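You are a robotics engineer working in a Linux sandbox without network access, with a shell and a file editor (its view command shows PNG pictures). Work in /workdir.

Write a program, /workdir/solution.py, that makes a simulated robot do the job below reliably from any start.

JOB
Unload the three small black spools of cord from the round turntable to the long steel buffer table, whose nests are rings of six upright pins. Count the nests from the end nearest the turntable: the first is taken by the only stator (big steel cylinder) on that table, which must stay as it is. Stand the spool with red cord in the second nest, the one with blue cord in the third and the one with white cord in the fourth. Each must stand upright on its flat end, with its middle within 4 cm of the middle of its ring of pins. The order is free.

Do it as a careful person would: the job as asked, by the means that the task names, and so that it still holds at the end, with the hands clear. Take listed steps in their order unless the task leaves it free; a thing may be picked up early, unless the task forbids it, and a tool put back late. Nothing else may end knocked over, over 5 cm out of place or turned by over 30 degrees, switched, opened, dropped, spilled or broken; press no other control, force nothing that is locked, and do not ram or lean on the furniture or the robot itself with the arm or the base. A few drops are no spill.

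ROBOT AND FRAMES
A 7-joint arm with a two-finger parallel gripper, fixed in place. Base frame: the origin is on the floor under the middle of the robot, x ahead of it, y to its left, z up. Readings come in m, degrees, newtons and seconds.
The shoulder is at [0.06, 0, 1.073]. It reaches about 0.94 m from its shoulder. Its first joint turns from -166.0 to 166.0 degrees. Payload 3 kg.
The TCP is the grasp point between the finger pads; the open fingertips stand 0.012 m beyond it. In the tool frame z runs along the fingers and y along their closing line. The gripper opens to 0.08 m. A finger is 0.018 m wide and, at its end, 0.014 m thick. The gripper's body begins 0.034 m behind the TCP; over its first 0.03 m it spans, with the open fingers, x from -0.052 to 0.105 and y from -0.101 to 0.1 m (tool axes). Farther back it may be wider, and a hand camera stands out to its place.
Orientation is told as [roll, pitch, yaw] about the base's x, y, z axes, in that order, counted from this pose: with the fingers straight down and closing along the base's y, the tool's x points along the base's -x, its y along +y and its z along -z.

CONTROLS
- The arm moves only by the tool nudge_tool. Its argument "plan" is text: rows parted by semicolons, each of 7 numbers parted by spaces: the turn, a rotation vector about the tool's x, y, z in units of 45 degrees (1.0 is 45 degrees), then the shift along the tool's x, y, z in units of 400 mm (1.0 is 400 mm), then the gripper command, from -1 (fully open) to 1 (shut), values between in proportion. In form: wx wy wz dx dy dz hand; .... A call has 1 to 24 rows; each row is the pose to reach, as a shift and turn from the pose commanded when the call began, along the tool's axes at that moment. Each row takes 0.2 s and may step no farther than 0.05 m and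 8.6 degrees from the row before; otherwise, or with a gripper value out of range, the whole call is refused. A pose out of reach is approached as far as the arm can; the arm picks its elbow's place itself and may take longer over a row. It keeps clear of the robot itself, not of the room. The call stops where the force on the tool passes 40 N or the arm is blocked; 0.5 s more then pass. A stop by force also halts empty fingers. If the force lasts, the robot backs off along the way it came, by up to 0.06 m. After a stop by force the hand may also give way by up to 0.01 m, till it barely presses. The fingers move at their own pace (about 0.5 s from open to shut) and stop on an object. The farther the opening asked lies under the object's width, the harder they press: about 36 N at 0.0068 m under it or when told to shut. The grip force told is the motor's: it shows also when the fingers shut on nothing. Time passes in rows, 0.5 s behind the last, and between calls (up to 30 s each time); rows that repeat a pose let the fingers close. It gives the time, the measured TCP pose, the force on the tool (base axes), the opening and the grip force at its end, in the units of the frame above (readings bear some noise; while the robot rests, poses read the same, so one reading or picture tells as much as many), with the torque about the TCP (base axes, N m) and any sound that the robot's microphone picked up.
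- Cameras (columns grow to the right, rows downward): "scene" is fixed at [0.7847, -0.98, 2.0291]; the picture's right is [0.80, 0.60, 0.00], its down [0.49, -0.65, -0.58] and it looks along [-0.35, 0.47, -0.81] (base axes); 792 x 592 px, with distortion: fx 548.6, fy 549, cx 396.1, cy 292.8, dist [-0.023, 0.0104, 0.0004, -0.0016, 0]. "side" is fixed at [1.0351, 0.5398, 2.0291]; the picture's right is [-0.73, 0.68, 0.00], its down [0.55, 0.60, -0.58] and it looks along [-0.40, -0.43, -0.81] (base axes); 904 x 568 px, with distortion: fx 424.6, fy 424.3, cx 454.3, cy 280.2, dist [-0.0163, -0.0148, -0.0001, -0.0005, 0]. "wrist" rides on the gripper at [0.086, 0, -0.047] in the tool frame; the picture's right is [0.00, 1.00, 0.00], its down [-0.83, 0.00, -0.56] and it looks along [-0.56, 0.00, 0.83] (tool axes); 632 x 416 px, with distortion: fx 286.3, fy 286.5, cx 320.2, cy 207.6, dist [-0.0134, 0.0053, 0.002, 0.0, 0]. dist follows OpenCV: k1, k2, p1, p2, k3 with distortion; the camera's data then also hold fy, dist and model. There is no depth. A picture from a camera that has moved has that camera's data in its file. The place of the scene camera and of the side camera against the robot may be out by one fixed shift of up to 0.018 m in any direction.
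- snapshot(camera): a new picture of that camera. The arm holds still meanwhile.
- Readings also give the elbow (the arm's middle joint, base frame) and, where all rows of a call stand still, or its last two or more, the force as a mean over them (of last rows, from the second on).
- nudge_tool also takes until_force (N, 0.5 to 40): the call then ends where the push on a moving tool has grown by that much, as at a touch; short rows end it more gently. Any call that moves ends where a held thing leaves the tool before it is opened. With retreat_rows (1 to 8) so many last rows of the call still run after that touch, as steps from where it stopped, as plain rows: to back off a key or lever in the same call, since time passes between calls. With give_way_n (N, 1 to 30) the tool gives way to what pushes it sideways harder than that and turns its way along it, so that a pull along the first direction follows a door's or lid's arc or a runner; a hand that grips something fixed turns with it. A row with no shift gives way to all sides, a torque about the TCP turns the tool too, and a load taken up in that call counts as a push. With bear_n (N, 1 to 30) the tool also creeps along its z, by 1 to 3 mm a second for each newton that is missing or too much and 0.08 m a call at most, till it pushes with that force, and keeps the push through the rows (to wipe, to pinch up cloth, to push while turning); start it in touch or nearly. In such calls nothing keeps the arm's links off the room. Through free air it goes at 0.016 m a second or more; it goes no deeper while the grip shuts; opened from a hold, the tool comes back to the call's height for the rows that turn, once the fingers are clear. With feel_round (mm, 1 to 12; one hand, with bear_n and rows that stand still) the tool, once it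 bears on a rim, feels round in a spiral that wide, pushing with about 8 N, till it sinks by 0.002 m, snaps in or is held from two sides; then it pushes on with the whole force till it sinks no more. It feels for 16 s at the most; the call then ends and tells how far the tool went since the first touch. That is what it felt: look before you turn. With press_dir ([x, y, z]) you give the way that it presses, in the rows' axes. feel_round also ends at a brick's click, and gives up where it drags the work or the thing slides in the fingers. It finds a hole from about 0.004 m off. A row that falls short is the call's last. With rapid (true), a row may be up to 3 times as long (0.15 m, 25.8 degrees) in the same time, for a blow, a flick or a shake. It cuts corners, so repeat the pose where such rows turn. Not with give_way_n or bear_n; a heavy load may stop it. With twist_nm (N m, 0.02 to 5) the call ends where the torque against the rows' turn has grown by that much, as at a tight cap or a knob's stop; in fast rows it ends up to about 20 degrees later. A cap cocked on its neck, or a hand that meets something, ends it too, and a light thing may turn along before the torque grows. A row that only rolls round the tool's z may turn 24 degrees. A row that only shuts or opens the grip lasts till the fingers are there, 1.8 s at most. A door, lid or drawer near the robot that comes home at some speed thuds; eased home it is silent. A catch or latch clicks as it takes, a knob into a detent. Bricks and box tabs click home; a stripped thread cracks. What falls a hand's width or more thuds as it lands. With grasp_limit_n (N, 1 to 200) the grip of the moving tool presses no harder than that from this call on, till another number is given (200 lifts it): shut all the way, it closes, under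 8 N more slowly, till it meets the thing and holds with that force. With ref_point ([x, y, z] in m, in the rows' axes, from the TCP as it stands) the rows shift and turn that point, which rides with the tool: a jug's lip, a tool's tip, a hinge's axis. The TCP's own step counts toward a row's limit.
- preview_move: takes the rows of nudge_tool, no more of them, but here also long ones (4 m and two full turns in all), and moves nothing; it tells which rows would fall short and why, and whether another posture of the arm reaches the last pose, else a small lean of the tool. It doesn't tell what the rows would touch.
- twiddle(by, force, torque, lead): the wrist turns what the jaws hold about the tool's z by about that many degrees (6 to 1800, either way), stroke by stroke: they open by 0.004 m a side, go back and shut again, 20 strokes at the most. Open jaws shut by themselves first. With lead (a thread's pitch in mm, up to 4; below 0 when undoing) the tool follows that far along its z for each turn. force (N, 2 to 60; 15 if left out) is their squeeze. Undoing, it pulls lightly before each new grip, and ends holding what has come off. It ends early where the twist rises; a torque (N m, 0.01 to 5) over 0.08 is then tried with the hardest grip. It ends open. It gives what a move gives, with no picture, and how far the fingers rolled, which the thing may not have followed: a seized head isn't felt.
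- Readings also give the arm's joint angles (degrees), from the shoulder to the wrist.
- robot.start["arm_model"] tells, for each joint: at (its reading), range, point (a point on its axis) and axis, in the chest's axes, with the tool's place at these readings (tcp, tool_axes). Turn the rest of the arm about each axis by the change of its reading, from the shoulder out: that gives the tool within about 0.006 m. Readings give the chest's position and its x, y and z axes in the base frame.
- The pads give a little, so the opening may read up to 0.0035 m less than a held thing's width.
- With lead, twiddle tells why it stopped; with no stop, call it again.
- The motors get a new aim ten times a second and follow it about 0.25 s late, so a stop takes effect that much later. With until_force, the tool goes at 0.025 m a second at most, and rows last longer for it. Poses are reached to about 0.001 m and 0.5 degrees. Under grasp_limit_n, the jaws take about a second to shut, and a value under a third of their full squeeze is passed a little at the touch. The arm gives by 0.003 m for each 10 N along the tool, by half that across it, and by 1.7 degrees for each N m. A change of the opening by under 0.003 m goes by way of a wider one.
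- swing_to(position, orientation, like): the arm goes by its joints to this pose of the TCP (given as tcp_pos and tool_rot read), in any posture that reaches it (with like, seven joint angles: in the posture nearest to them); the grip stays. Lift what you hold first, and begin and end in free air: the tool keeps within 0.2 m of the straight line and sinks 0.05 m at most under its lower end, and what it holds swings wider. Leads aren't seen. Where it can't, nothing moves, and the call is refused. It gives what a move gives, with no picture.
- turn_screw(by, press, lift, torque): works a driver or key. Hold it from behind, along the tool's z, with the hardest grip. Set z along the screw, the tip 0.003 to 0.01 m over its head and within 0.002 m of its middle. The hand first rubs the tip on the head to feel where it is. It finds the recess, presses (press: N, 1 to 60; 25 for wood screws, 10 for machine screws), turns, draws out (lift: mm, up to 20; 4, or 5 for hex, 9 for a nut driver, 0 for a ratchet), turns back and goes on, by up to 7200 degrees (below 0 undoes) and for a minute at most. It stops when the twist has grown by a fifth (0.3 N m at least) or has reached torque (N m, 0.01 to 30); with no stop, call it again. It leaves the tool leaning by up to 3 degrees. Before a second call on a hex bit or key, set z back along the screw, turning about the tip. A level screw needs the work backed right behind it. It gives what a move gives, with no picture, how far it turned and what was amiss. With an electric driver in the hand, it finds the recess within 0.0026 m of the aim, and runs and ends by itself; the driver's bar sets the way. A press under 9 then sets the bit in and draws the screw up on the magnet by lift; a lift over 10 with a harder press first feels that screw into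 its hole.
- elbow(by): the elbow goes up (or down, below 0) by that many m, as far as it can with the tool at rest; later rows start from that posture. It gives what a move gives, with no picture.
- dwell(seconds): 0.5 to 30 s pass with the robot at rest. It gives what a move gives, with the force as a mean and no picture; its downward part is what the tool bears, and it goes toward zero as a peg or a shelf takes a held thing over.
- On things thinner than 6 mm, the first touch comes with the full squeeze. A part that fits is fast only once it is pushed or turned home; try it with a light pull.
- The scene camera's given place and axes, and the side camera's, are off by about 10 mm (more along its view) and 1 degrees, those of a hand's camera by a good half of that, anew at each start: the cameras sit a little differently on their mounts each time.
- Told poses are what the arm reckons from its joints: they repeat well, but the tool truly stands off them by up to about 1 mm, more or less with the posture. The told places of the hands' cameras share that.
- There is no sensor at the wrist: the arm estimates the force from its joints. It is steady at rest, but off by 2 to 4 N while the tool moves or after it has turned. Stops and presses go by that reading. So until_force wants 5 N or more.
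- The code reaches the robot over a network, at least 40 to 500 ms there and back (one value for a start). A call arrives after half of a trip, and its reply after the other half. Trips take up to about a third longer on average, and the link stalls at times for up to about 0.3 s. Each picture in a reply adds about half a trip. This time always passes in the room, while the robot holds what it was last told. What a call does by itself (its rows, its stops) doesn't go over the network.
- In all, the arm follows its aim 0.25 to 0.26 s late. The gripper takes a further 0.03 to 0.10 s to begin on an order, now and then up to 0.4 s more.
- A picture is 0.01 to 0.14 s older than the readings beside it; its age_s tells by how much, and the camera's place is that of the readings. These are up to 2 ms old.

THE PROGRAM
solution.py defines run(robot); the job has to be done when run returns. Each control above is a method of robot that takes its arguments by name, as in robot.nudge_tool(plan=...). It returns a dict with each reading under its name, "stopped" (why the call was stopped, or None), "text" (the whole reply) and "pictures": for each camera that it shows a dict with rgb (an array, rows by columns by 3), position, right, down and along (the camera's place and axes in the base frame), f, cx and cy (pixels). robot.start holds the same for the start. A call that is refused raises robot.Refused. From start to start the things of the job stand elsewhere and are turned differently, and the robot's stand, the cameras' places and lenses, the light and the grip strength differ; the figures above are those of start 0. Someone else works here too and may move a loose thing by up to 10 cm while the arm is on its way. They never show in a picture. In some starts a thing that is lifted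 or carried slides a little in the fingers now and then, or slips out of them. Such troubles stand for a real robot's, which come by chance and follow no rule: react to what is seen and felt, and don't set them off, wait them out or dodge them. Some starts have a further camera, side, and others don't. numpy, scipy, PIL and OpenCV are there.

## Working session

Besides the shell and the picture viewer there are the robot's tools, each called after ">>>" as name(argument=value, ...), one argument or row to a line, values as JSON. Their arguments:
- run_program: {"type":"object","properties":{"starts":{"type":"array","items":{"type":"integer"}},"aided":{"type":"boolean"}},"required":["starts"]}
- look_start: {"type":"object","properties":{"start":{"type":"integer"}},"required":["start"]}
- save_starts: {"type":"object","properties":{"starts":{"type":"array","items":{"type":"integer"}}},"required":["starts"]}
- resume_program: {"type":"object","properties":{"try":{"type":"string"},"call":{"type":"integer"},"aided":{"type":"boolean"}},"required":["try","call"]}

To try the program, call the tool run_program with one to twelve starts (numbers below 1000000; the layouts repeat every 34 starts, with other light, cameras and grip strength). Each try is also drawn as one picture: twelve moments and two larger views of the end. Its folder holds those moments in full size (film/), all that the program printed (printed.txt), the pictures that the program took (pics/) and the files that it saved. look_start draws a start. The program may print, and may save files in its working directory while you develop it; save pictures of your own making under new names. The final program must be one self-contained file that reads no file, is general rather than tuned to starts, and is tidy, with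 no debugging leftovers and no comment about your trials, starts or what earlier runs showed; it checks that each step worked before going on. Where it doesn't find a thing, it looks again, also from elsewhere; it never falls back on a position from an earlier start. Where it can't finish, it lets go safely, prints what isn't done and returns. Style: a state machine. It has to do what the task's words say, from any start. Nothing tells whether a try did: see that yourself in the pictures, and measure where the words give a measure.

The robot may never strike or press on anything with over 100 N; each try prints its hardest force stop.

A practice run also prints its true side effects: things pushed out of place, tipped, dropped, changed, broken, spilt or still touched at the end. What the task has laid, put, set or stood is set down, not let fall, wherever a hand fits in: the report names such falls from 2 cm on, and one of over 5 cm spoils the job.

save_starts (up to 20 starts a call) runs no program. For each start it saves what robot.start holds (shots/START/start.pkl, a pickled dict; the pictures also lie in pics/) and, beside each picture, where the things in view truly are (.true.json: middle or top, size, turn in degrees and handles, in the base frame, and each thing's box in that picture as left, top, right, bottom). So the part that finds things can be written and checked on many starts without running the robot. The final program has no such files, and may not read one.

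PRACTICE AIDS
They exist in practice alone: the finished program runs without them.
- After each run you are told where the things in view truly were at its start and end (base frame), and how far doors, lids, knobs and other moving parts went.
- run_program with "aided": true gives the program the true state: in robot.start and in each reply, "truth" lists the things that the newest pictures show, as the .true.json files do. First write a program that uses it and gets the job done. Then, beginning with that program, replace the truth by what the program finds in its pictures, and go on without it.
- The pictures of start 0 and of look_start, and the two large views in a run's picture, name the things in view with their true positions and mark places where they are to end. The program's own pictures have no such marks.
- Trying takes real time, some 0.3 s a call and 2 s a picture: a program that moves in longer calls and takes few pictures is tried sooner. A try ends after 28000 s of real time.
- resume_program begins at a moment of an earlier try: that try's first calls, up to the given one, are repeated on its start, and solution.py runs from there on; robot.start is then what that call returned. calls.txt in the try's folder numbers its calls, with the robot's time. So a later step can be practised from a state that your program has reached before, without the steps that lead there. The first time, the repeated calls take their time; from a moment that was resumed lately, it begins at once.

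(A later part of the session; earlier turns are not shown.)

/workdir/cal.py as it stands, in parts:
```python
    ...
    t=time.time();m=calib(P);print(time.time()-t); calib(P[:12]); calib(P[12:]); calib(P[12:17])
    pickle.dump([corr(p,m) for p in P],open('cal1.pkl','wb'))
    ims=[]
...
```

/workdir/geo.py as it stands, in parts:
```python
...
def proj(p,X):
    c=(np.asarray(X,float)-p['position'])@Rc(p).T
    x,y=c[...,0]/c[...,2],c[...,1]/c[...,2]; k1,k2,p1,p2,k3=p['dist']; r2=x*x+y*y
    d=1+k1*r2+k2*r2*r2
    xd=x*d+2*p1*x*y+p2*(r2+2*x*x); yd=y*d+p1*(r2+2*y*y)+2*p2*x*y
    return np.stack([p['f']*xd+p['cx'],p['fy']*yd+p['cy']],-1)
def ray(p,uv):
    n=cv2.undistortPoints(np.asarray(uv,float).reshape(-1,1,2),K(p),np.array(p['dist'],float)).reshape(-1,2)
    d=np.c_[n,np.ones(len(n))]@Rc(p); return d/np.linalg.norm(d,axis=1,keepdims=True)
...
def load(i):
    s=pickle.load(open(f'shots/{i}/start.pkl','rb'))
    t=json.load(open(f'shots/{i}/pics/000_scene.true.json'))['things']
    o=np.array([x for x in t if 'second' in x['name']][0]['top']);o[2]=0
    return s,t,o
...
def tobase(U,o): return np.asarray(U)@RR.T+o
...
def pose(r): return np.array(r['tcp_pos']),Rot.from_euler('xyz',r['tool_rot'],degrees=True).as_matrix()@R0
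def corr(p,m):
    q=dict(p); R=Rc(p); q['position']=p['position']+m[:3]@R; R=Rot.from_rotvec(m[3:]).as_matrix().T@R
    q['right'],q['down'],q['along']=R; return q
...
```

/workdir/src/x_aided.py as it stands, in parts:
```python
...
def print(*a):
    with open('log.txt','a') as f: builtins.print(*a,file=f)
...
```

>>> run_program(
  starts=[3,5,6,7,9,10,11,12,14,15,16,17],
  aided=true,
)

```text
start 3: the program ran to its end; ended at 159 s after 86 calls; force stops 0; side effects: none; picture: runs/005_start3/film.png
truly, at the start (base frame, m): lacing cord spool middle [0.477, 0.577, 0.839], turned 80.0 degrees; buffer table second nest top [0.525, -0.298, 1.0], turned 45.0 degrees; lacing cord spool middle [0.216, 0.629, 0.839], turned 137.0 degrees; buffer table third nest top [0.309, -0.514, 1.0], turned 45.0 degrees; lacing cord spool middle [0.537, 0.734, 0.839], turned -79.0 degrees; buffer table fourth nest top [0.093, -0.73, 1.0], turned 45.0 degrees; stator middle [0.772, -0.146, 1.152], turned 176.0 degrees
truly, at the end (base frame, m): lacing cord spool middle [0.527, -0.297, 1.039], turned 51.0 degrees; buffer table second nest top [0.525, -0.298, 1.0], turned 45.0 degrees; lacing cord spool middle [0.311, -0.513, 1.039], turned -18.0 degrees; buffer table third nest top [0.309, -0.514, 1.0], turned 45.0 degrees; lacing cord spool middle [0.077, -0.704, 1.039], turned 63.0 degrees; buffer table fourth nest top [0.093, -0.73, 1.0], turned 45.0 degrees; stator middle [0.772, -0.146, 1.152], turned 176.0 degrees
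truly, parts that move: rotary table turns from 0 (shut) to 360 (open) degrees: 0 at the start, 0 to 0 on the way, -0 at the end

start 5: the program ran to its end; ended at 149 s after 84 calls; force stops 0; side effects: none; picture: runs/005_start5/film.png
truly, at the start (base frame, m): lacing cord spool middle [0.517, 0.595, 0.839], turned 133.0 degrees; buffer table second nest top [0.489, -0.192, 1.0], turned 45.0 degrees; lacing cord spool middle [0.255, 0.785, 0.839], turned 20.0 degrees; buffer table third nest top [0.274, -0.408, 1.0], turned 45.0 degrees; lacing cord spool middle [0.402, 0.788, 0.839], turned -54.0 degrees; buffer table fourth nest top [0.058, -0.624, 1.0], turned 45.0 degrees; stator middle [0.61, 0.09, 1.152], turned 28.0 degrees
truly, at the end (base frame, m): lacing cord spool middle [0.489, -0.193, 1.039], turned 12.0 degrees; buffer table second nest top [0.489, -0.192, 1.0], turned 45.0 degrees; lacing cord spool middle [0.273, -0.407, 1.039], turned -88.0 degrees; buffer table third nest top [0.274, -0.408, 1.0], turned 45.0 degrees; lacing cord spool middle [0.054, -0.626, 1.039], turned 117.0 degrees; buffer table fourth nest top [0.058, -0.624, 1.0], turned 45.0 degrees; stator middle [0.61, 0.09, 1.152], turned 28.0 degrees
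truly, parts that move: rotary table turns from 0 (shut) to 360 (open) degrees: 0 at the start, 0 to 0 on the way, 0 at the end

start 6: the program ran to its end; ended at 178 s after 85 calls; force stops 0; side effects: none; picture: runs/005_start6/film.png
truly, at the start (base frame, m): lacing cord spool middle [0.411, 0.514, 0.839], turned 89.0 degrees; buffer table second nest top [0.419, -0.263, 1.0], turned 45.0 degrees; lacing cord spool middle [0.084, 0.781, 0.839], turned 120.0 degrees; buffer table third nest top [0.203, -0.479, 1.0], turned 45.0 degrees; lacing cord spool middle [0.435, 0.776, 0.839], turned -156.0 degrees; buffer table fourth nest top [-0.013, -0.694, 1.0], turned 45.0 degrees; stator middle [0.634, -0.047, 1.152], turned 33.0 degrees
truly, at the end (base frame, m): lacing cord spool middle [0.42, -0.263, 1.039], turned 57.0 degrees; buffer table second nest top [0.419, -0.263, 1.0], turned 45.0 degrees; lacing cord spool middle [0.205, -0.478, 1.039], turned -81.0 degrees; buffer table third nest top [0.203, -0.479, 1.0], turned 45.0 degrees; lacing cord spool middle [-0.011, -0.696, 1.039], turned 54.0 degrees; buffer table fourth nest top [-0.013, -0.694, 1.0], turned 45.0 degrees; stator middle [0.634, -0.047, 1.152], turned 33.0 degrees
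truly, parts that move: rotary table turns from 0 (shut) to 360 (open) degrees: 0 at the start, 0 to 0 on the way, -0 at the end

start 7: the program ran to its end; ended at 152 s after 84 calls; force stops 0; side effects: none; picture: runs/005_start7/film.png
truly, at the start (base frame, m): lacing cord spool middle [0.501, 0.516, 0.839], turned 19.0 degrees; buffer table second nest top [0.489, -0.263, 1.0], turned 45.0 degrees; lacing cord spool middle [0.211, 0.744, 0.839], turned 49.0 degrees; buffer table third nest top [0.274, -0.479, 1.0], turned 45.0 degrees; lacing cord spool middle [0.434, 0.726, 0.839], turned 43.0 degrees; buffer table fourth nest top [0.058, -0.694, 1.0], turned 45.0 degrees; stator middle [0.689, 0.031, 1.152], turned -133.0 degrees
truly, at the end (base frame, m): lacing cord spool middle [0.49, -0.263, 1.039], turned -107.0 degrees; buffer table second nest top [0.489, -0.263, 1.0], turned 45.0 degrees; lacing cord spool middle [0.274, -0.475, 1.039], turned -111.0 degrees; buffer table third nest top [0.274, -0.479, 1.0], turned 45.0 degrees; lacing cord spool middle [0.059, -0.694, 1.039], turned -130.0 degrees; buffer table fourth nest top [0.058, -0.694, 1.0], turned 45.0 degrees; stator middle [0.689, 0.031, 1.152], turned -133.0 degrees
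truly, parts that move: rotary table turns from 0 (shut) to 360 (open) degrees: 0 at the start, 0 to 0 on the way, 0 at the end

start 9: the program ran to its end; ended at 144 s after 84 calls; force stops 0; side effects: none; picture: runs/005_start9/film.png
truly, at the start (base frame, m): lacing cord spool middle [0.369, 0.591, 0.839], turned -108.0 degrees; buffer table second nest top [0.454, -0.157, 1.0], turned 45.0 degrees; lacing cord spool middle [0.232, 0.672, 0.839], turned -165.0 degrees; buffer table third nest top [0.238, -0.373, 1.0], turned 45.0 degrees; lacing cord spool middle [0.38, 0.78, 0.839], turned -148.0 degrees; buffer table fourth nest top [0.023, -0.588, 1.0], turned 45.0 degrees; stator middle [0.669, 0.059, 1.152], turned 33.0 degrees
truly, at the end (base frame, m): lacing cord spool middle [0.453, -0.159, 1.039], turned -132.0 degrees; buffer table second nest top [0.454, -0.157, 1.0], turned 45.0 degrees; lacing cord spool middle [0.237, -0.374, 1.039], turned 40.0 degrees; buffer table third nest top [0.238, -0.373, 1.0], turned 45.0 degrees; lacing cord spool middle [0.022, -0.589, 1.039], turned 40.0 degrees; buffer table fourth nest top [0.023, -0.588, 1.0], turned 45.0 degrees; stator middle [0.669, 0.059, 1.152], turned 33.0 degrees
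truly, parts that move: rotary table turns from 0 (shut) to 360 (open) degrees: -0 at the start, -0 to -0 on the way, -0 at the end

start 10: the program ran to its end; ended at 140 s after 84 calls; force stops 0; side effects: none; picture: runs/005_start10/film.png
truly, at the start (base frame, m): lacing cord spool middle [0.359, 0.643, 0.839], turned -77.0 degrees; buffer table second nest top [0.454, -0.228, 1.0], turned 45.0 degrees; lacing cord spool middle [0.137, 0.804, 0.839], turned 101.0 degrees; buffer table third nest top [0.238, -0.443, 1.0], turned 45.0 degrees; lacing cord spool middle [0.432, 0.782, 0.839], turned -81.0 degrees; buffer table fourth nest top [0.022, -0.659, 1.0], turned 45.0 degrees; stator middle [0.669, -0.012, 1.152], turned 33.0 degrees
truly, at the end (base frame, m): lacing cord spool middle [0.454, -0.228, 1.039], turned -173.0 degrees; buffer table second nest top [0.454, -0.228, 1.0], turned 45.0 degrees; lacing cord spool middle [0.214, -0.441, 1.039], turned -114.0 degrees; buffer table third nest top [0.238, -0.443, 1.0], turned 45.0 degrees; lacing cord spool middle [0.023, -0.659, 1.039], turned 91.0 degrees; buffer table fourth nest top [0.022, -0.659, 1.0], turned 45.0 degrees; stator middle [0.669, -0.012, 1.152], turned 33.0 degrees
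truly, parts that move: rotary table turns from 0 (shut) to 360 (open) degrees: 0 at the start, 0 to 0 on the way, -0 at the end

start 11: the program ran to its end; ended at 163 s after 84 calls; force stops 2, the hardest at 54 N; side effects: none; picture: runs/005_start11/film.png
truly, at the start (base frame, m): lacing cord spool middle [0.451, 0.399, 0.839], turned 157.0 degrees; buffer table second nest top [0.454, -0.369, 1.0], turned 45.0 degrees; lacing cord spool middle [0.206, 0.499, 0.839], turned -32.0 degrees; buffer table third nest top [0.238, -0.585, 1.0], turned 45.0 degrees; lacing cord spool middle [0.481, 0.653, 0.839], turned 4.0 degrees; buffer table fourth nest top [0.023, -0.8, 1.0], turned 45.0 degrees; stator middle [0.669, -0.153, 1.152], turned 33.0 degrees
truly, at the end (base frame, m): lacing cord spool middle [0.453, -0.369, 1.039], turned 84.0 degrees; buffer table second nest top [0.454, -0.369, 1.0], turned 45.0 degrees; lacing cord spool middle [0.021, -0.806, 1.039], turned -5.0 degrees; buffer table third nest top [0.238, -0.585, 1.0], turned 45.0 degrees; lacing cord spool middle [0.481, 0.653, 0.839], turned 4.0 degrees; buffer table fourth nest top [0.023, -0.8, 1.0], turned 45.0 degrees; stator middle [0.669, -0.153, 1.152], turned 33.0 degrees
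truly, parts that move: rotary table turns from 0 (shut) to 360 (open) degrees: 0 at the start, 0 to 0 on the way, 0 at the end

start 12: the program ran to its end; ended at 176 s after 90 calls; force stops 0; side effects: none; picture: runs/005_start12/film.png
truly, at the start (base frame, m): lacing cord spool middle [0.431, 0.559, 0.839], turned 45.0 degrees; buffer table second nest top [0.454, -0.298, 1.0], turned 45.0 degrees; lacing cord spool middle [0.242, 0.667, 0.839], turned -36.0 degrees; buffer table third nest top [0.238, -0.514, 1.0], turned 45.0 degrees; lacing cord spool middle [0.468, 0.718, 0.839], turned 47.0 degrees; buffer table fourth nest top [0.022, -0.73, 1.0], turned 45.0 degrees; stator middle [0.725, -0.183, 1.152], turned -132.0 degrees
truly, at the end (base frame, m): lacing cord spool middle [0.454, -0.299, 1.039], turned -64.0 degrees; buffer table second nest top [0.454, -0.298, 1.0], turned 45.0 degrees; lacing cord spool middle [0.238, -0.514, 1.039], turned 166.0 degrees; buffer table third nest top [0.238, -0.514, 1.0], turned 45.0 degrees; lacing cord spool middle [0.022, -0.729, 1.039], turned -76.0 degrees; buffer table fourth nest top [0.022, -0.73, 1.0], turned 45.0 degrees; stator middle [0.725, -0.183, 1.152], turned -132.0 degrees
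truly, parts that move: rotary table turns from 0 (shut) to 360 (open) degrees: 0 at the start, 0 to 0 on the way, 0 at the end

start 14: the program ran to its end; ended at 162 s after 96 calls; force stops 0; side effects: none; picture: runs/005_start14/film.png
truly, at the start (base frame, m): lacing cord spool middle [0.428, 0.5, 0.839], turned 170.0 degrees; buffer table second nest top [0.454, -0.228, 1.0], turned 45.0 degrees; lacing cord spool middle [0.149, 0.732, 0.839], turned 169.0 degrees; buffer table third nest top [0.238, -0.443, 1.0], turned 45.0 degrees; lacing cord spool middle [0.404, 0.766, 0.839], turned -52.0 degrees; buffer table fourth nest top [0.022, -0.659, 1.0], turned 45.0 degrees; stator middle [0.719, 0.054, 1.152], turned -86.0 degrees
truly, at the end (base frame, m): lacing cord spool middle [0.454, -0.228, 1.039], turned 49.0 degrees; buffer table second nest top [0.454, -0.228, 1.0], turned 45.0 degrees; lacing cord spool middle [0.239, -0.444, 1.039], turned 3.0 degrees; buffer table third nest top [0.238, -0.443, 1.0], turned 45.0 degrees; lacing cord spool middle [0.023, -0.659, 1.039], turned 140.0 degrees; buffer table fourth nest top [0.022, -0.659, 1.0], turned 45.0 degrees; stator middle [0.719, 0.054, 1.152], turned -86.0 degrees
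truly, parts that move: rotary table turns from 0 (shut) to 360 (open) degrees: 0 at the start, 0 to 0 on the way, -0 at the end

start 15: the program ran to its end; ended at 149 s after 85 calls; force stops 0; side effects: none; picture: runs/005_start15/film.png
truly, at the start (base frame, m): lacing cord spool middle [0.398, 0.494, 0.839], turned -94.0 degrees; buffer table second nest top [0.454, -0.298, 1.0], turned 45.0 degrees; lacing cord spool middle [0.217, 0.556, 0.839], turned 8.0 degrees; buffer table third nest top [0.238, -0.514, 1.0], turned 45.0 degrees; lacing cord spool middle [0.438, 0.694, 0.839], turned 114.0 degrees; buffer table fourth nest top [0.023, -0.73, 1.0], turned 45.0 degrees; stator middle [0.595, -0.11, 1.152], turned -74.0 degrees
truly, at the end (base frame, m): lacing cord spool middle [0.454, -0.298, 1.039], turned -177.0 degrees; buffer table second nest top [0.454, -0.298, 1.0], turned 45.0 degrees; lacing cord spool middle [0.238, -0.515, 1.039], turned -153.0 degrees; buffer table third nest top [0.238, -0.514, 1.0], turned 45.0 degrees; lacing cord spool middle [0.022, -0.729, 1.039], turned -31.0 degrees; buffer table fourth nest top [0.023, -0.73, 1.0], turned 45.0 degrees; stator middle [0.595, -0.11, 1.152], turned -74.0 degrees
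truly, parts that move: rotary table turns from 0 (shut) to 360 (open) degrees: 0 at the start, 0 to 0 on the way, 0 at the end

start 16: the program ran to its end; ended at 168 s after 85 calls; force stops 0; side effects: none; picture: runs/005_start16/film.png
truly, at the start (base frame, m): lacing cord spool middle [0.454, 0.472, 0.839], turned 45.0 degrees; buffer table second nest top [0.419, -0.263, 1.0], turned 45.0 degrees; lacing cord spool middle [0.147, 0.757, 0.839], turned -23.0 degrees; buffer table third nest top [0.203, -0.479, 1.0], turned 45.0 degrees; lacing cord spool middle [0.433, 0.771, 0.839], turned -40.0 degrees; buffer table fourth nest top [-0.013, -0.694, 1.0], turned 45.0 degrees; stator middle [0.701, 0.039, 1.152], turned 33.0 degrees
truly, at the end (base frame, m): lacing cord spool middle [0.419, -0.263, 1.039], turned -12.0 degrees; buffer table second nest top [0.419, -0.263, 1.0], turned 45.0 degrees; lacing cord spool middle [0.204, -0.48, 1.039], turned -136.0 degrees; buffer table third nest top [0.203, -0.479, 1.0], turned 45.0 degrees; lacing cord spool middle [-0.013, -0.694, 1.039], turned 170.0 degrees; buffer table fourth nest top [-0.013, -0.694, 1.0], turned 45.0 degrees; stator middle [0.701, 0.039, 1.152], turned 33.0 degrees
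truly, parts that move: rotary table turns from 0 (shut) to 360 (open) degrees: 0 at the start, 0 to 0 on the way, 0 at the end

start 17: the program ran to its end; ended at 168 s after 97 calls; force stops 0; side effects: none; picture: runs/005_start17/film.png
truly, at the start (base frame, m): lacing cord spool middle [0.466, 0.504, 0.839], turned 13.0 degrees; buffer table second nest top [0.525, -0.369, 1.0], turned 45.0 degrees; lacing cord spool middle [0.282, 0.513, 0.839], turned 43.0 degrees; buffer table third nest top [0.309, -0.585, 1.0], turned 45.0 degrees; lacing cord spool middle [0.578, 0.681, 0.839], turned -6.0 degrees; buffer table fourth nest top [0.093, -0.8, 1.0], turned 45.0 degrees; stator middle [0.658, -0.186, 1.152], turned -84.0 degrees
truly, at the end (base frame, m): lacing cord spool middle [0.526, -0.369, 1.039], turned 14.0 degrees; buffer table second nest top [0.525, -0.369, 1.0], turned 45.0 degrees; lacing cord spool middle [0.309, -0.585, 1.039], turned -102.0 degrees; buffer table third nest top [0.309, -0.585, 1.0], turned 45.0 degrees; lacing cord spool middle [0.094, -0.799, 1.039], turned -156.0 degrees; buffer table fourth nest top [0.093, -0.8, 1.0], turned 45.0 degrees; stator middle [0.658, -0.186, 1.152], turned -84.0 degrees
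truly, parts that move: rotary table turns from 0 (shut) to 360 (open) degrees: 0 at the start, 0 to 0 on the way, 0 at the end
```

```bash
cd /workdir; grep -H -E "MOVED|LOST|REFUSED" runs/005*/log.txt | sed 's/np.float64//g' | cut -c1-220; grep -h "^shut" runs/005*/log.txt | awk '{print $8,$15}' | tr '\n' ';'; echo; grep -E "^(high|pre)" runs/005_start3/log.txt | cut -c1-170
```

```text
runs/005_start11/log.txt:MOVED [(0.0), (1.2718981877493183), (0.0)]
runs/005_start12/log.txt:MOVED [(0.0), (0.08514693182963208), (0.0)]
runs/005_start14/log.txt:MOVED [(0.02080865204668483), (0.0), (0.0)]
runs/005_start14/log.txt:MOVED [(0.050219518117958876), (0.0), (0.0)]
runs/005_start17/log.txt:MOVED [(0.0), (0.05594640292279751), (0.0)]
runs/005_start17/log.txt:MOVED [(0.0), (0.03312099032335837), (0.0)]
runs/005_start17/log.txt:REFUSED it found no way there; nothing moved
runs/005_start3/log.txt:REFUSED it found no way there; nothing moved
-0.2, 0.0573;9.8, 0.0573;29.7, 0.0577;-0.2, 0.0572;-0.3, 0.058;19.8, 0.0576;0.1, 0.0577;0.2, 0.0577;20.2, 0.0577;-20.0, 0.0575;0.1, 0.0575;20.0, 0.0577;19.8, 0.0577;-0.4, 0.0574;10.3, 0.0574;0.0, 0.0575;-0.1, 0.0578;29.8, 0.0575;-10.1, 0.0572;-0.4, 0.0576;40.0, 0.0688;-0.1, 0.0577;-0.2, 0.0577;35.0, 0.0573;-10.0, 0.0573;20.1, 0.0577;30.1, 0.0577;0.0, 0.0577;10.0, 0.0575;30.1, 0.0575;-10.1, 0.0576;0.0, 0.0576;9.9, 0.0576;-0.1, 0.0574;-0.1, 0.0576;20.1, 0.0573;
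high0 29.8 None [0.3291, 0.3732, 1.4225] [0.0, -0.2, 39.2] F [-1.3, 2.7, 2.0] gap 0.08 0.0 [53.6, -4.8, 0.6, 70.3, 0.0, 114.2, 15.0] [] []
high 45.9 None [0.3291, 0.3738, 1.4235] [-0.1, 0.1, 38.8] F [-3.0, 0.7, -1.7] gap 0.0573 22.5 [48.7, -4.2, 5.1, 69.3, 0.3, 114.9, 15.2] [] [([0.328, 0.374, 1.395], 0)]
high2 50.8 None [0.4474, -0.2479, 1.4216] [0.1, 0.2, 12.1] F [-0.6, -0.4, -1.1] gap 0.0573 22.3 [-22.2, -4.6, -9.4, 70.0, -0.9, 114.7, -44.1] [] [([0.447, -0.247, 1.393],
pre 56.5 None [0.5265, -0.2979, 1.0783] [0.2, -0.4, 12.6] F [-2.2, -2.8, 0.1] gap 0.0573 22.2 [-21.8, 0.6, -10.9, 116.7, 0.6, 62.6, -45.6] [] [([0.527, -0.297, 1.05], 0)]
high0 72.6 None [0.1714, 0.446, 1.4219] [0.1, -0.1, 76.0] F [2.2, 1.4, -0.6] gap 0.08 0.0 [67.5, -4.8, 7.6, 70.4, 0.8, 114.3, -0.6] [] []
high 89.3 None [0.1699, 0.445, 1.4219] [-0.2, -0.1, 76.0] F [1.3, 0.0, -3.7] gap 0.0577 22.5 [67.6, -5.1, 7.8, 70.7, 0.5, 114.3, -0.5] [] [([0.169, 0.445, 1.406], 0)]
high2 94.9 None [0.2606, -0.4139, 1.4215] [-0.1, 0.2, -79.1] F [1.1, 2.7, -1.3] gap 0.0577 22.9 [-57.7, -4.5, -5.8, 69.9, -0.5, 114.8, 15.4] [] [([0.262, -0.414, 1.406], 
pre 99.8 None [0.309, -0.5135, 1.08] [0.1, -0.2, -79.2] F [-0.2, 3.9, -1.8] gap 0.0577 23.5 [-55.5, 3.5, -8.8, 113.0, 0.7, 63.4, 14.5] [] [([0.31, -0.514, 1.051], 0)]
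high0 119.4 None [0.3049, 0.3883, 1.4237] [0.0, 35.2, -133.0] F [1.9, 0.3, -1.2] gap 0.0797 0.0 [31.6, -33.2, 18.3, 109.3, 8.7, 67.2, -177.6] [] []
high 136.7 None [0.3042, 0.3901, 1.4225] [-0.1, 34.8, -133.1] F [3.7, -0.4, -3.8] gap 0.0573 23.3 [29.4, -33.3, 19.8, 108.9, 10.1, 67.8, -178.4] [] [([0.306, 0.394, 1.398
high2 141.5 None [0.109, -0.4574, 1.4212] [-0.3, 35.0, 52.6] F [4.3, -0.7, -2.9] gap 0.0573 22.6 [-72.4, -24.6, -0.1, 101.7, -28.1, 81.8, -126.4] [] [([0.107, -0.461, 1.3
pre 146.9 None [0.0952, -0.7272, 1.0894] [-0.2, 34.9, 52.7] F [1.8, 0.1, -2.3] gap 0.0573 22.8 [-78.5, 19.9, -6.2, 97.8, -33.4, 40.6, -115.1] [] [([0.094, -0.731, 1.064],
```

```bash
cd /workdir; f(){ sed -E 's/\[(-?[0-9.]+, ){6}-?[0-9.]+\] //; s/; the commanded pose[^[]*//; s/the force on the tool//' | cut -c1-190; }; tail -11 runs/005_start3/log.txt | f; echo; sed -n '/^blue plan/,/^white plan/p' runs/005_start10/log.txt | tail -12| head -11 | f; echo; sed -n '8p' runs/005_start11/log.txt; sed -n '/^blue plan/,/^white plan/p' runs/005_start11/log.txt | f
```

```text
shut 129.3 None [0.5354, 0.7325, 0.8631] [-0.1, 35.0, -133.1] F [3.1, -1.2, -3.1] gap 0.0573 22.7 [] [([0.536, 0.735, 0.839], 0)]
up 130.9 None [0.535, 0.7328, 0.8885] [-0.1, 35.0, -133.1] F [4.4, -1.4, -5.8] gap 0.0573 22.7 [] [([0.536, 0.736, 0.865], 0)]
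over 132.6 None [0.4928, 0.6859, 0.9939] [0.0, 34.9, -132.6] F [2.0, 1.0, -2.5] gap 0.0573 22.6 [] [([0.495, 0.69, 0.969], 3)]
high 136.7 None [0.3042, 0.3901, 1.4225] [-0.1, 34.8, -133.1] F [3.7, -0.4, -3.8] gap 0.0573 23.3 [] [([0.306, 0.394, 1.398], 3)]
high2 141.5 None [0.109, -0.4574, 1.4212] [-0.3, 35.0, 52.6] F [4.3, -0.7, -2.9] gap 0.0573 22.6 [] [([0.107, -0.461, 1.397], 3)]
over2 144.4 None [0.1326, -0.6769, 1.1934] [0.3, 35.0, 52.5] F [1.3, -1.4, -2.0] gap 0.0573 22.9 [] [([0.131, -0.68, 1.169], 3)]
pre 146.9 None [0.0952, -0.7272, 1.0894] [-0.2, 34.9, 52.7] F [1.8, 0.1, -2.3] gap 0.0573 22.8 [] [([0.094, -0.731, 1.064], 3)]
True
touch 151.3 stopped in row 18:  changed by as much as was asked[0.0953, -0.7277, 1.0655] [-0.2, 34.9, 52.8] F [-1.1, -1.9, -0.3] gap 0.0573 22.6 [] [([0.094, -0.731, 1.041], 3)]
open 153.0 None [0.0951, -0.7277, 1.0647] [0.3, 34.9, 53.0] F [-1.4, -1.5, -1.3] gap 0.08 0.2 [] [([0.086, -0.725, 1.04], 1)]
out 155.5 None [0.1337, -0.6765, 1.1943] [-0.3, 34.8, 52.7] F [-0.2, -2.2, -0.7] gap 0.08 0.0 [] []

shut 73.3 None [0.1373, 0.8036, 0.8544] [0.3, 9.8, -85.4] F [0.2, 0.9, -1.9] gap 0.0573 34.9 [] [([0.137, 0.804, 0.839], 0)]
up 74.5 None [0.1369, 0.8027, 0.879] [-0.2, 10.2, -85.4] F [0.4, 0.7, -4.5] gap 0.0573 34.4 [] [([0.136, 0.803, 0.863], 1)]
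over 76.1 None [0.1383, 0.7847, 1.0022] [0.3, 10.2, -85.4] F [1.4, 1.9, -4.6] gap 0.0573 34.6 [] [([0.138, 0.785, 0.987], 0)]
high 79.6 None [0.1077, 0.4589, 1.4226] [-0.2, 9.7, -85.4] F [0.2, 1.2, -3.5] gap 0.0573 35.2 [] [([0.107, 0.459, 1.406], 0)]
high2 85.4 None [0.2429, -0.4221, 1.4221] [-0.1, 9.8, 71.8] F [0.0, 1.1, -4.3] gap 0.0573 34.4 [] [([0.243, -0.421, 1.406], 0)]
over2 87.4 None [0.2442, -0.4255, 1.2025] [-0.1, 10.2, 71.9] F [0.9, 2.3, -4.1] gap 0.0573 35.1 [] [([0.245, -0.425, 1.187], 1)]
pre 89.6 None [0.2376, -0.4428, 1.0784] [-0.1, 10.1, 71.9] F [0.1, 0.9, -2.6] gap 0.0573 34.5 [] [([0.237, -0.446, 1.051], 6)]
True
touch 91.9 stopped in row 9:  changed by as much as was asked[0.238, -0.4431, 1.0703] [0.2, 9.9, 71.9] F [-1.8, -0.3, 1.3] gap 0.0573 35.0 [] [([0.237, -0.446, 1.042], 6)]
open 93.4 None [0.238, -0.4431, 1.07] [0.1, 9.9, 71.9] F [-1.1, 0.2, -0.1] gap 0.08 0.1 [] [([0.227, -0.445, 1.041], 3)]
out 95.6 None [0.245, -0.4242, 1.2026] [0.2, 9.9, 71.9] F [-0.3, -1.1, -0.6] gap 0.08 0.0 [] []

[array([0.451, 0.399]), array([0.206, 0.499]), array([0.481, 0.653])]
blue plan [[73.691, 0.52, 0.854, 0.0, 0.0], [-73.038, 0.611, 1.054, 45.0, 0.0]] [[0.041, 0.031], [0.287, 0.163], [40.448, 68.059]]
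high0 73.8 None [0.1891, 0.4413, 1.4221] [0.1, 0.0, 73.5] F [0.5, 1.6, -0.3] gap 0.0799 0.0 [] []
over 77.0 None [0.2072, 0.4984, 1.0036] [0.1, 0.1, 73.7] F [2.0, 3.2, 2.7] gap 0.0799 0.1 [] []
hover 79.0 None [0.2062, 0.4992, 0.929] [0.2, 0.1, 73.6] F [-0.3, 1.0, 2.5] gap 0.0799 0.1 [] [([0.206, 0.499, 0.839], 0)]
at 81.6 None [0.206, 0.4995, 0.8542] [-0.4, -0.3, 73.7] F [1.3, 1.4, 1.4] gap 0.0799 0.1 [] [([0.206, 0.499, 0.839], 0)]
shut 83.3 None [0.2057, 0.4994, 0.8542] [-0.4, -0.3, 73.8] F [1.4, 2.3, 1.0] gap 0.058 25.0 [] [([0.206, 0.498, 0.839], 0)]
up 85.1 None [0.2072, 0.4986, 0.8787] [0.2, 0.2, 73.7] F [1.9, 2.2, -0.2] gap 0.058 24.9 [] [([0.207, 0.498, 0.864], 1)]
over 86.8 None [0.2051, 0.4992, 1.0039] [-0.3, 0.1, 73.7] F [1.7, 2.5, -1.7] gap 0.058 24.6 [] [([0.205, 0.498, 0.989], 0)]
high 90.1 None [0.189, 0.4396, 1.4227] [0.2, 0.0, 73.6] F [1.8, 3.9, -1.5] gap 0.058 25.2 [] [([0.188, 0.438, 1.407], 1)]
high2 96.1 None [0.1947, -0.4404, 1.4218] [0.0, -0.1, -28.1] F [2.2, 0.1, -2.1] gap 0.058 24.9 [] [([0.193, -0.439, 1.406], 0)]
over2 98.5 None [0.2381, -0.584, 1.2033] [0.1, -0.1, -28.0] F [-0.2, 1.4, -2.5] gap 0.058 25.2 [] [([0.237, -0.583, 1.188], 0)]
pre 102.1 None [0.237, -0.5848, 1.0797] [0.1, -0.1, -28.0] F [-0.8, 3.2, -1.7] gap 0.0576 24.8 [] [([0.237, -0.584, 1.051], 1)]
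True
touch 105.1 stopped in row 11:  changed by as much as was asked[0.238, -0.5848, 1.0675] [-0.3, 0.4, -28.0] F [-0.8, 0.0, 0.9] gap 0.0576 24.8 [] [([0.237, -0.584, 1.039], 0)]
open 106.8 None [0.238, -0.5849, 1.0675] [-0.4, 0.4, -28.0] F [0.0, 0.6, 0.6] gap 0.0796 0.0 [] [([0.232, -0.594, 1.039], 0)]
out 109.4 None [0.2369, -0.5847, 1.2029] [0.2, 0.0, -28.1] F [0.2, -1.2, -3.6] gap 0.0796 0.1 [] [([0.231, -0.593, 1.175], 1)]
white plan [[57.267, 0.776, 0.858, 129.923, -20.0], [-92.654, 0.8, 1.058, 169.983, -20.0]] [[0.038, 0.033], [0.07, 0.055], [48.889, 41.942]]
```

```bash
cd /workdir; cat >> geo.py <<'E'
import glob,os
def rdpic(f):
    p=json.load(open(f[:-4]+'.json')); p={k:(np.array(v,float) if isinstance(v,list) else v) for k,v in p.items()}; p['rgb']=cv2.imread(f)[...,::-1].copy(); p['file']=f; return p
def rdrun(d):
    """aided run -> list of (tag, picture, truth, readings)"""
    L=pickle.load(open(d+'/log.pkl','rb')); F=sorted(glob.glob(d+'/pics/*_wrist.png'))[1:]; assert len(F)==len(L)
    def rd(t): return {l.split(': ')[0]:json.loads(l.split(': ')[1]) for l in t.split('\n') if l.startswith(('tcp_pos','tool_rot'))}
    return [(l[0],rdpic(f),l[1],rd(l[2])) for l,f in zip(L,F)]
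def layout(d): return load(int(d.split('start')[1].split('_')[0])%34)
E
python3 - <<'E'
from geo import *
P=pickle.load(open('cal1.pkl','rb'))
m=np.median([p['rgb'] for p in P],0).astype(np.uint8)[...,::-1]
ims=[]
for x0 in (90,420):
    im=cv2.resize(cv2.convertScaleAbs(m[296:416,x0:x0+130],alpha=1.7),None,fx=5,fy=5,interpolation=cv2.INTER_CUBIC)
    for x in range(x0,x0+130,10):
        cv2.putText(im,str(x),((x-x0)*5,10),0,.35,(0,255,255))
        for y in range(300,416,10): cv2.circle(im,((x-x0)*5+2,(y-296)*5+2),1,(0,255,0),-1); cv2.putText(im,str(y),(0,(y-296)*5),0,.35,(0,255,255))
    ims.append(im)
cv2.imwrite('v/a.png',np.hstack(ims))
for d in sorted(glob.glob('runs/005*'))[:3]:
    A=np.array([np.r_[(p['position']-pose(r)[0])@pose(r)[1],p['along']@pose(r)[1]] for _,p,_,r in rdrun(d)]); print(A.mean(0),A.std(0))
E
```

```text
[ 0.0852 -0.0002 -0.0472 -0.5622  0.0002  0.827 ] [0.0006 0.0012 0.0002 0.0005 0.0008 0.0003]
[ 0.0853  0.0005 -0.0473 -0.5628  0.0005  0.8266] [0.001  0.0008 0.0004 0.0009 0.0012 0.0006]
[ 0.0858 -0.0003 -0.0472 -0.5619  0.0002  0.8272] [0.0009 0.0006 0.0003 0.0008 0.0008 0.0005]
```

View /workdir/v/a.png

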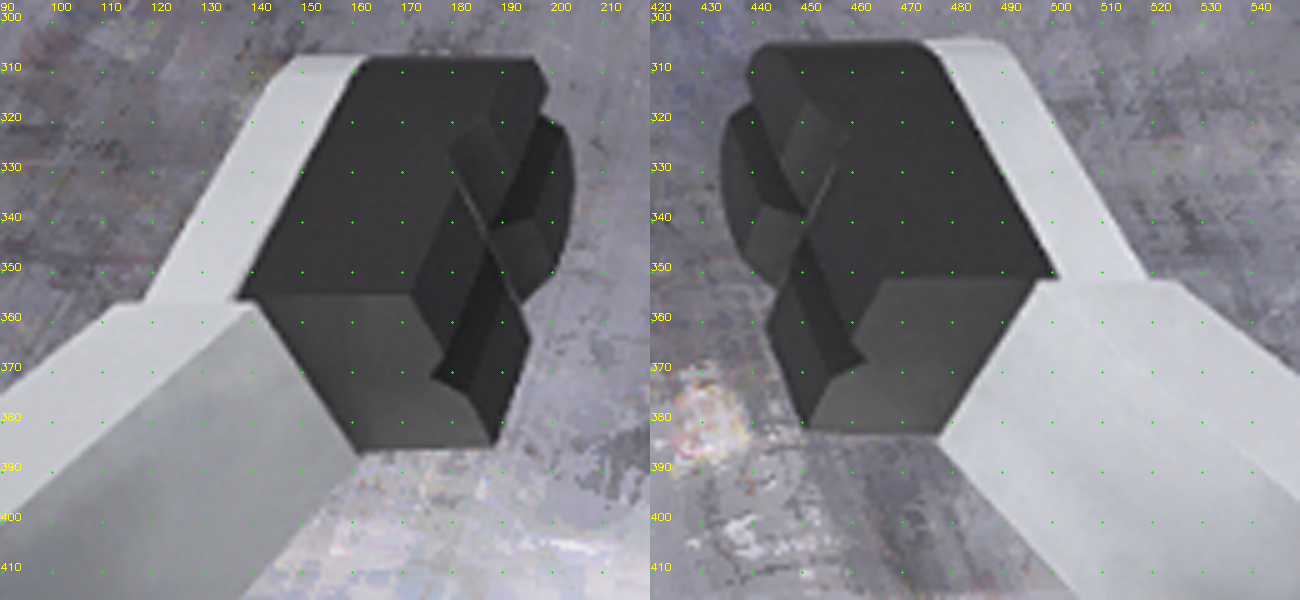

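```bash
cd /workdir; python3 - <<'E'
from geo import *
p=dict(pickle.load(open('cal1.pkl','rb'))[0]); p.update(position=np.array([.0857,0,-.0472]),right=np.array([0,1.,0]),down=np.array([-.827,0,-.5622]),along=np.array([-.5622,0,.827]))
p=corr(p,np.r_[-.001,-.0003,.0009,np.radians([-.05,.232,.638])])
for uv,x in [((162,308),.0088),((137,355),.0088),((141,357),.0088),((161,386.5),-.0088),((476,305),.0088),((501,351.5),.0088),((497,353),.0088),((477,382.5),-.0088),((172,354),.0088),((466,351.5),.0088),((188.5,385),-.0088)]:
    d=ray(p,uv)[0]; print(p['position']+d*(x-p['position'][0])/d[0])
# circles of the fixtures by oriented edge voting
from scipy import ndimage as ni
P=pickle.load(open('cal1.pkl','rb')); s,t,o=load(1)
def vote(pics,c,zs,rs,span=.012):
    G=[cv2.GaussianBlur(np.log(cv2.cvtColor(p['rgb'],cv2.COLOR_RGB2GRAY).astype(np.float32)+10),(0,0),.8) for p in pics]
    a=np.linspace(0,2*np.pi,120,endpoint=False); e=np.c_[np.cos(a),np.sin(a),0*a]; out=[]
    du=np.arange(-span,span+1e-6,.002); C=np.array([(c[0]+i,c[1]+j,0) for i in du for j in du])
    for z in zs:
        for r in rs:
            S=0
            for p,g in zip(pics,G):
                v=[ni.map_coordinates(g,proj(p,tobase(C[:,None]+[0,0,z]+(r+k)*e,o)).transpose(2,0,1)[::-1],order=1,mode='nearest') for k in (-.002,.002)]
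                S=S+np.minimum(abs(v[0]-v[1]),.25).mean(1)
            out.append((S.max()/len(pics),*C[S.argmax()][:2],z,r))
    return np.array(sorted(out)[::-1][:3])
print(vote(P[12:17],(.9,.723),[.8],np.arange(.5,.53,.002)))
for c in [(.75,.465),(.75,.98)]: print(vote(P[12:19],c,np.arange(.95,1.02,.004),np.arange(.094,.112,.003)))
print(vote([P[i] for i in (1,10,11)],(.305,.001),np.arange(1.15,1.26,.004),np.arange(.094,.112,.003),.004))
E
```

```text
[ 0.0088 -0.051   0.011 ]
[ 0.0088 -0.0512 -0.0041]
[ 0.0088 -0.0498 -0.0046]
[-0.0088 -0.0502 -0.0043]
[0.0088 0.0484 0.0106]
[ 0.0088  0.0483 -0.0044]
[ 0.0088  0.047  -0.0048]
[-0.0088  0.0471 -0.0044]
[ 0.0088 -0.0417 -0.0039]
[ 0.0088  0.0388 -0.0043]
[-0.0088 -0.0418 -0.0039]
[[0.1229 0.9    0.731  0.8    0.514 ]
 [0.1193 0.902  0.731  0.8    0.516 ]
 [0.1169 0.898  0.731  0.8    0.512 ]]
[[0.1459 0.748  0.477  0.982  0.097 ]
 [0.1436 0.752  0.475  0.982  0.1   ]
 [0.1429 0.746  0.477  0.982  0.094 ]]
[[0.1344 0.746  0.982  0.982  0.103 ]
 [0.1341 0.742  0.982  0.982  0.1   ]
 [0.134  0.74   0.98   0.982  0.097 ]]
[[ 0.1663  0.301   0.003   1.17    0.103 ]
 [ 0.1663  0.303  -0.001   1.166   0.103 ]
 [ 0.1646  0.307  -0.003   1.166   0.106 ]]
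```

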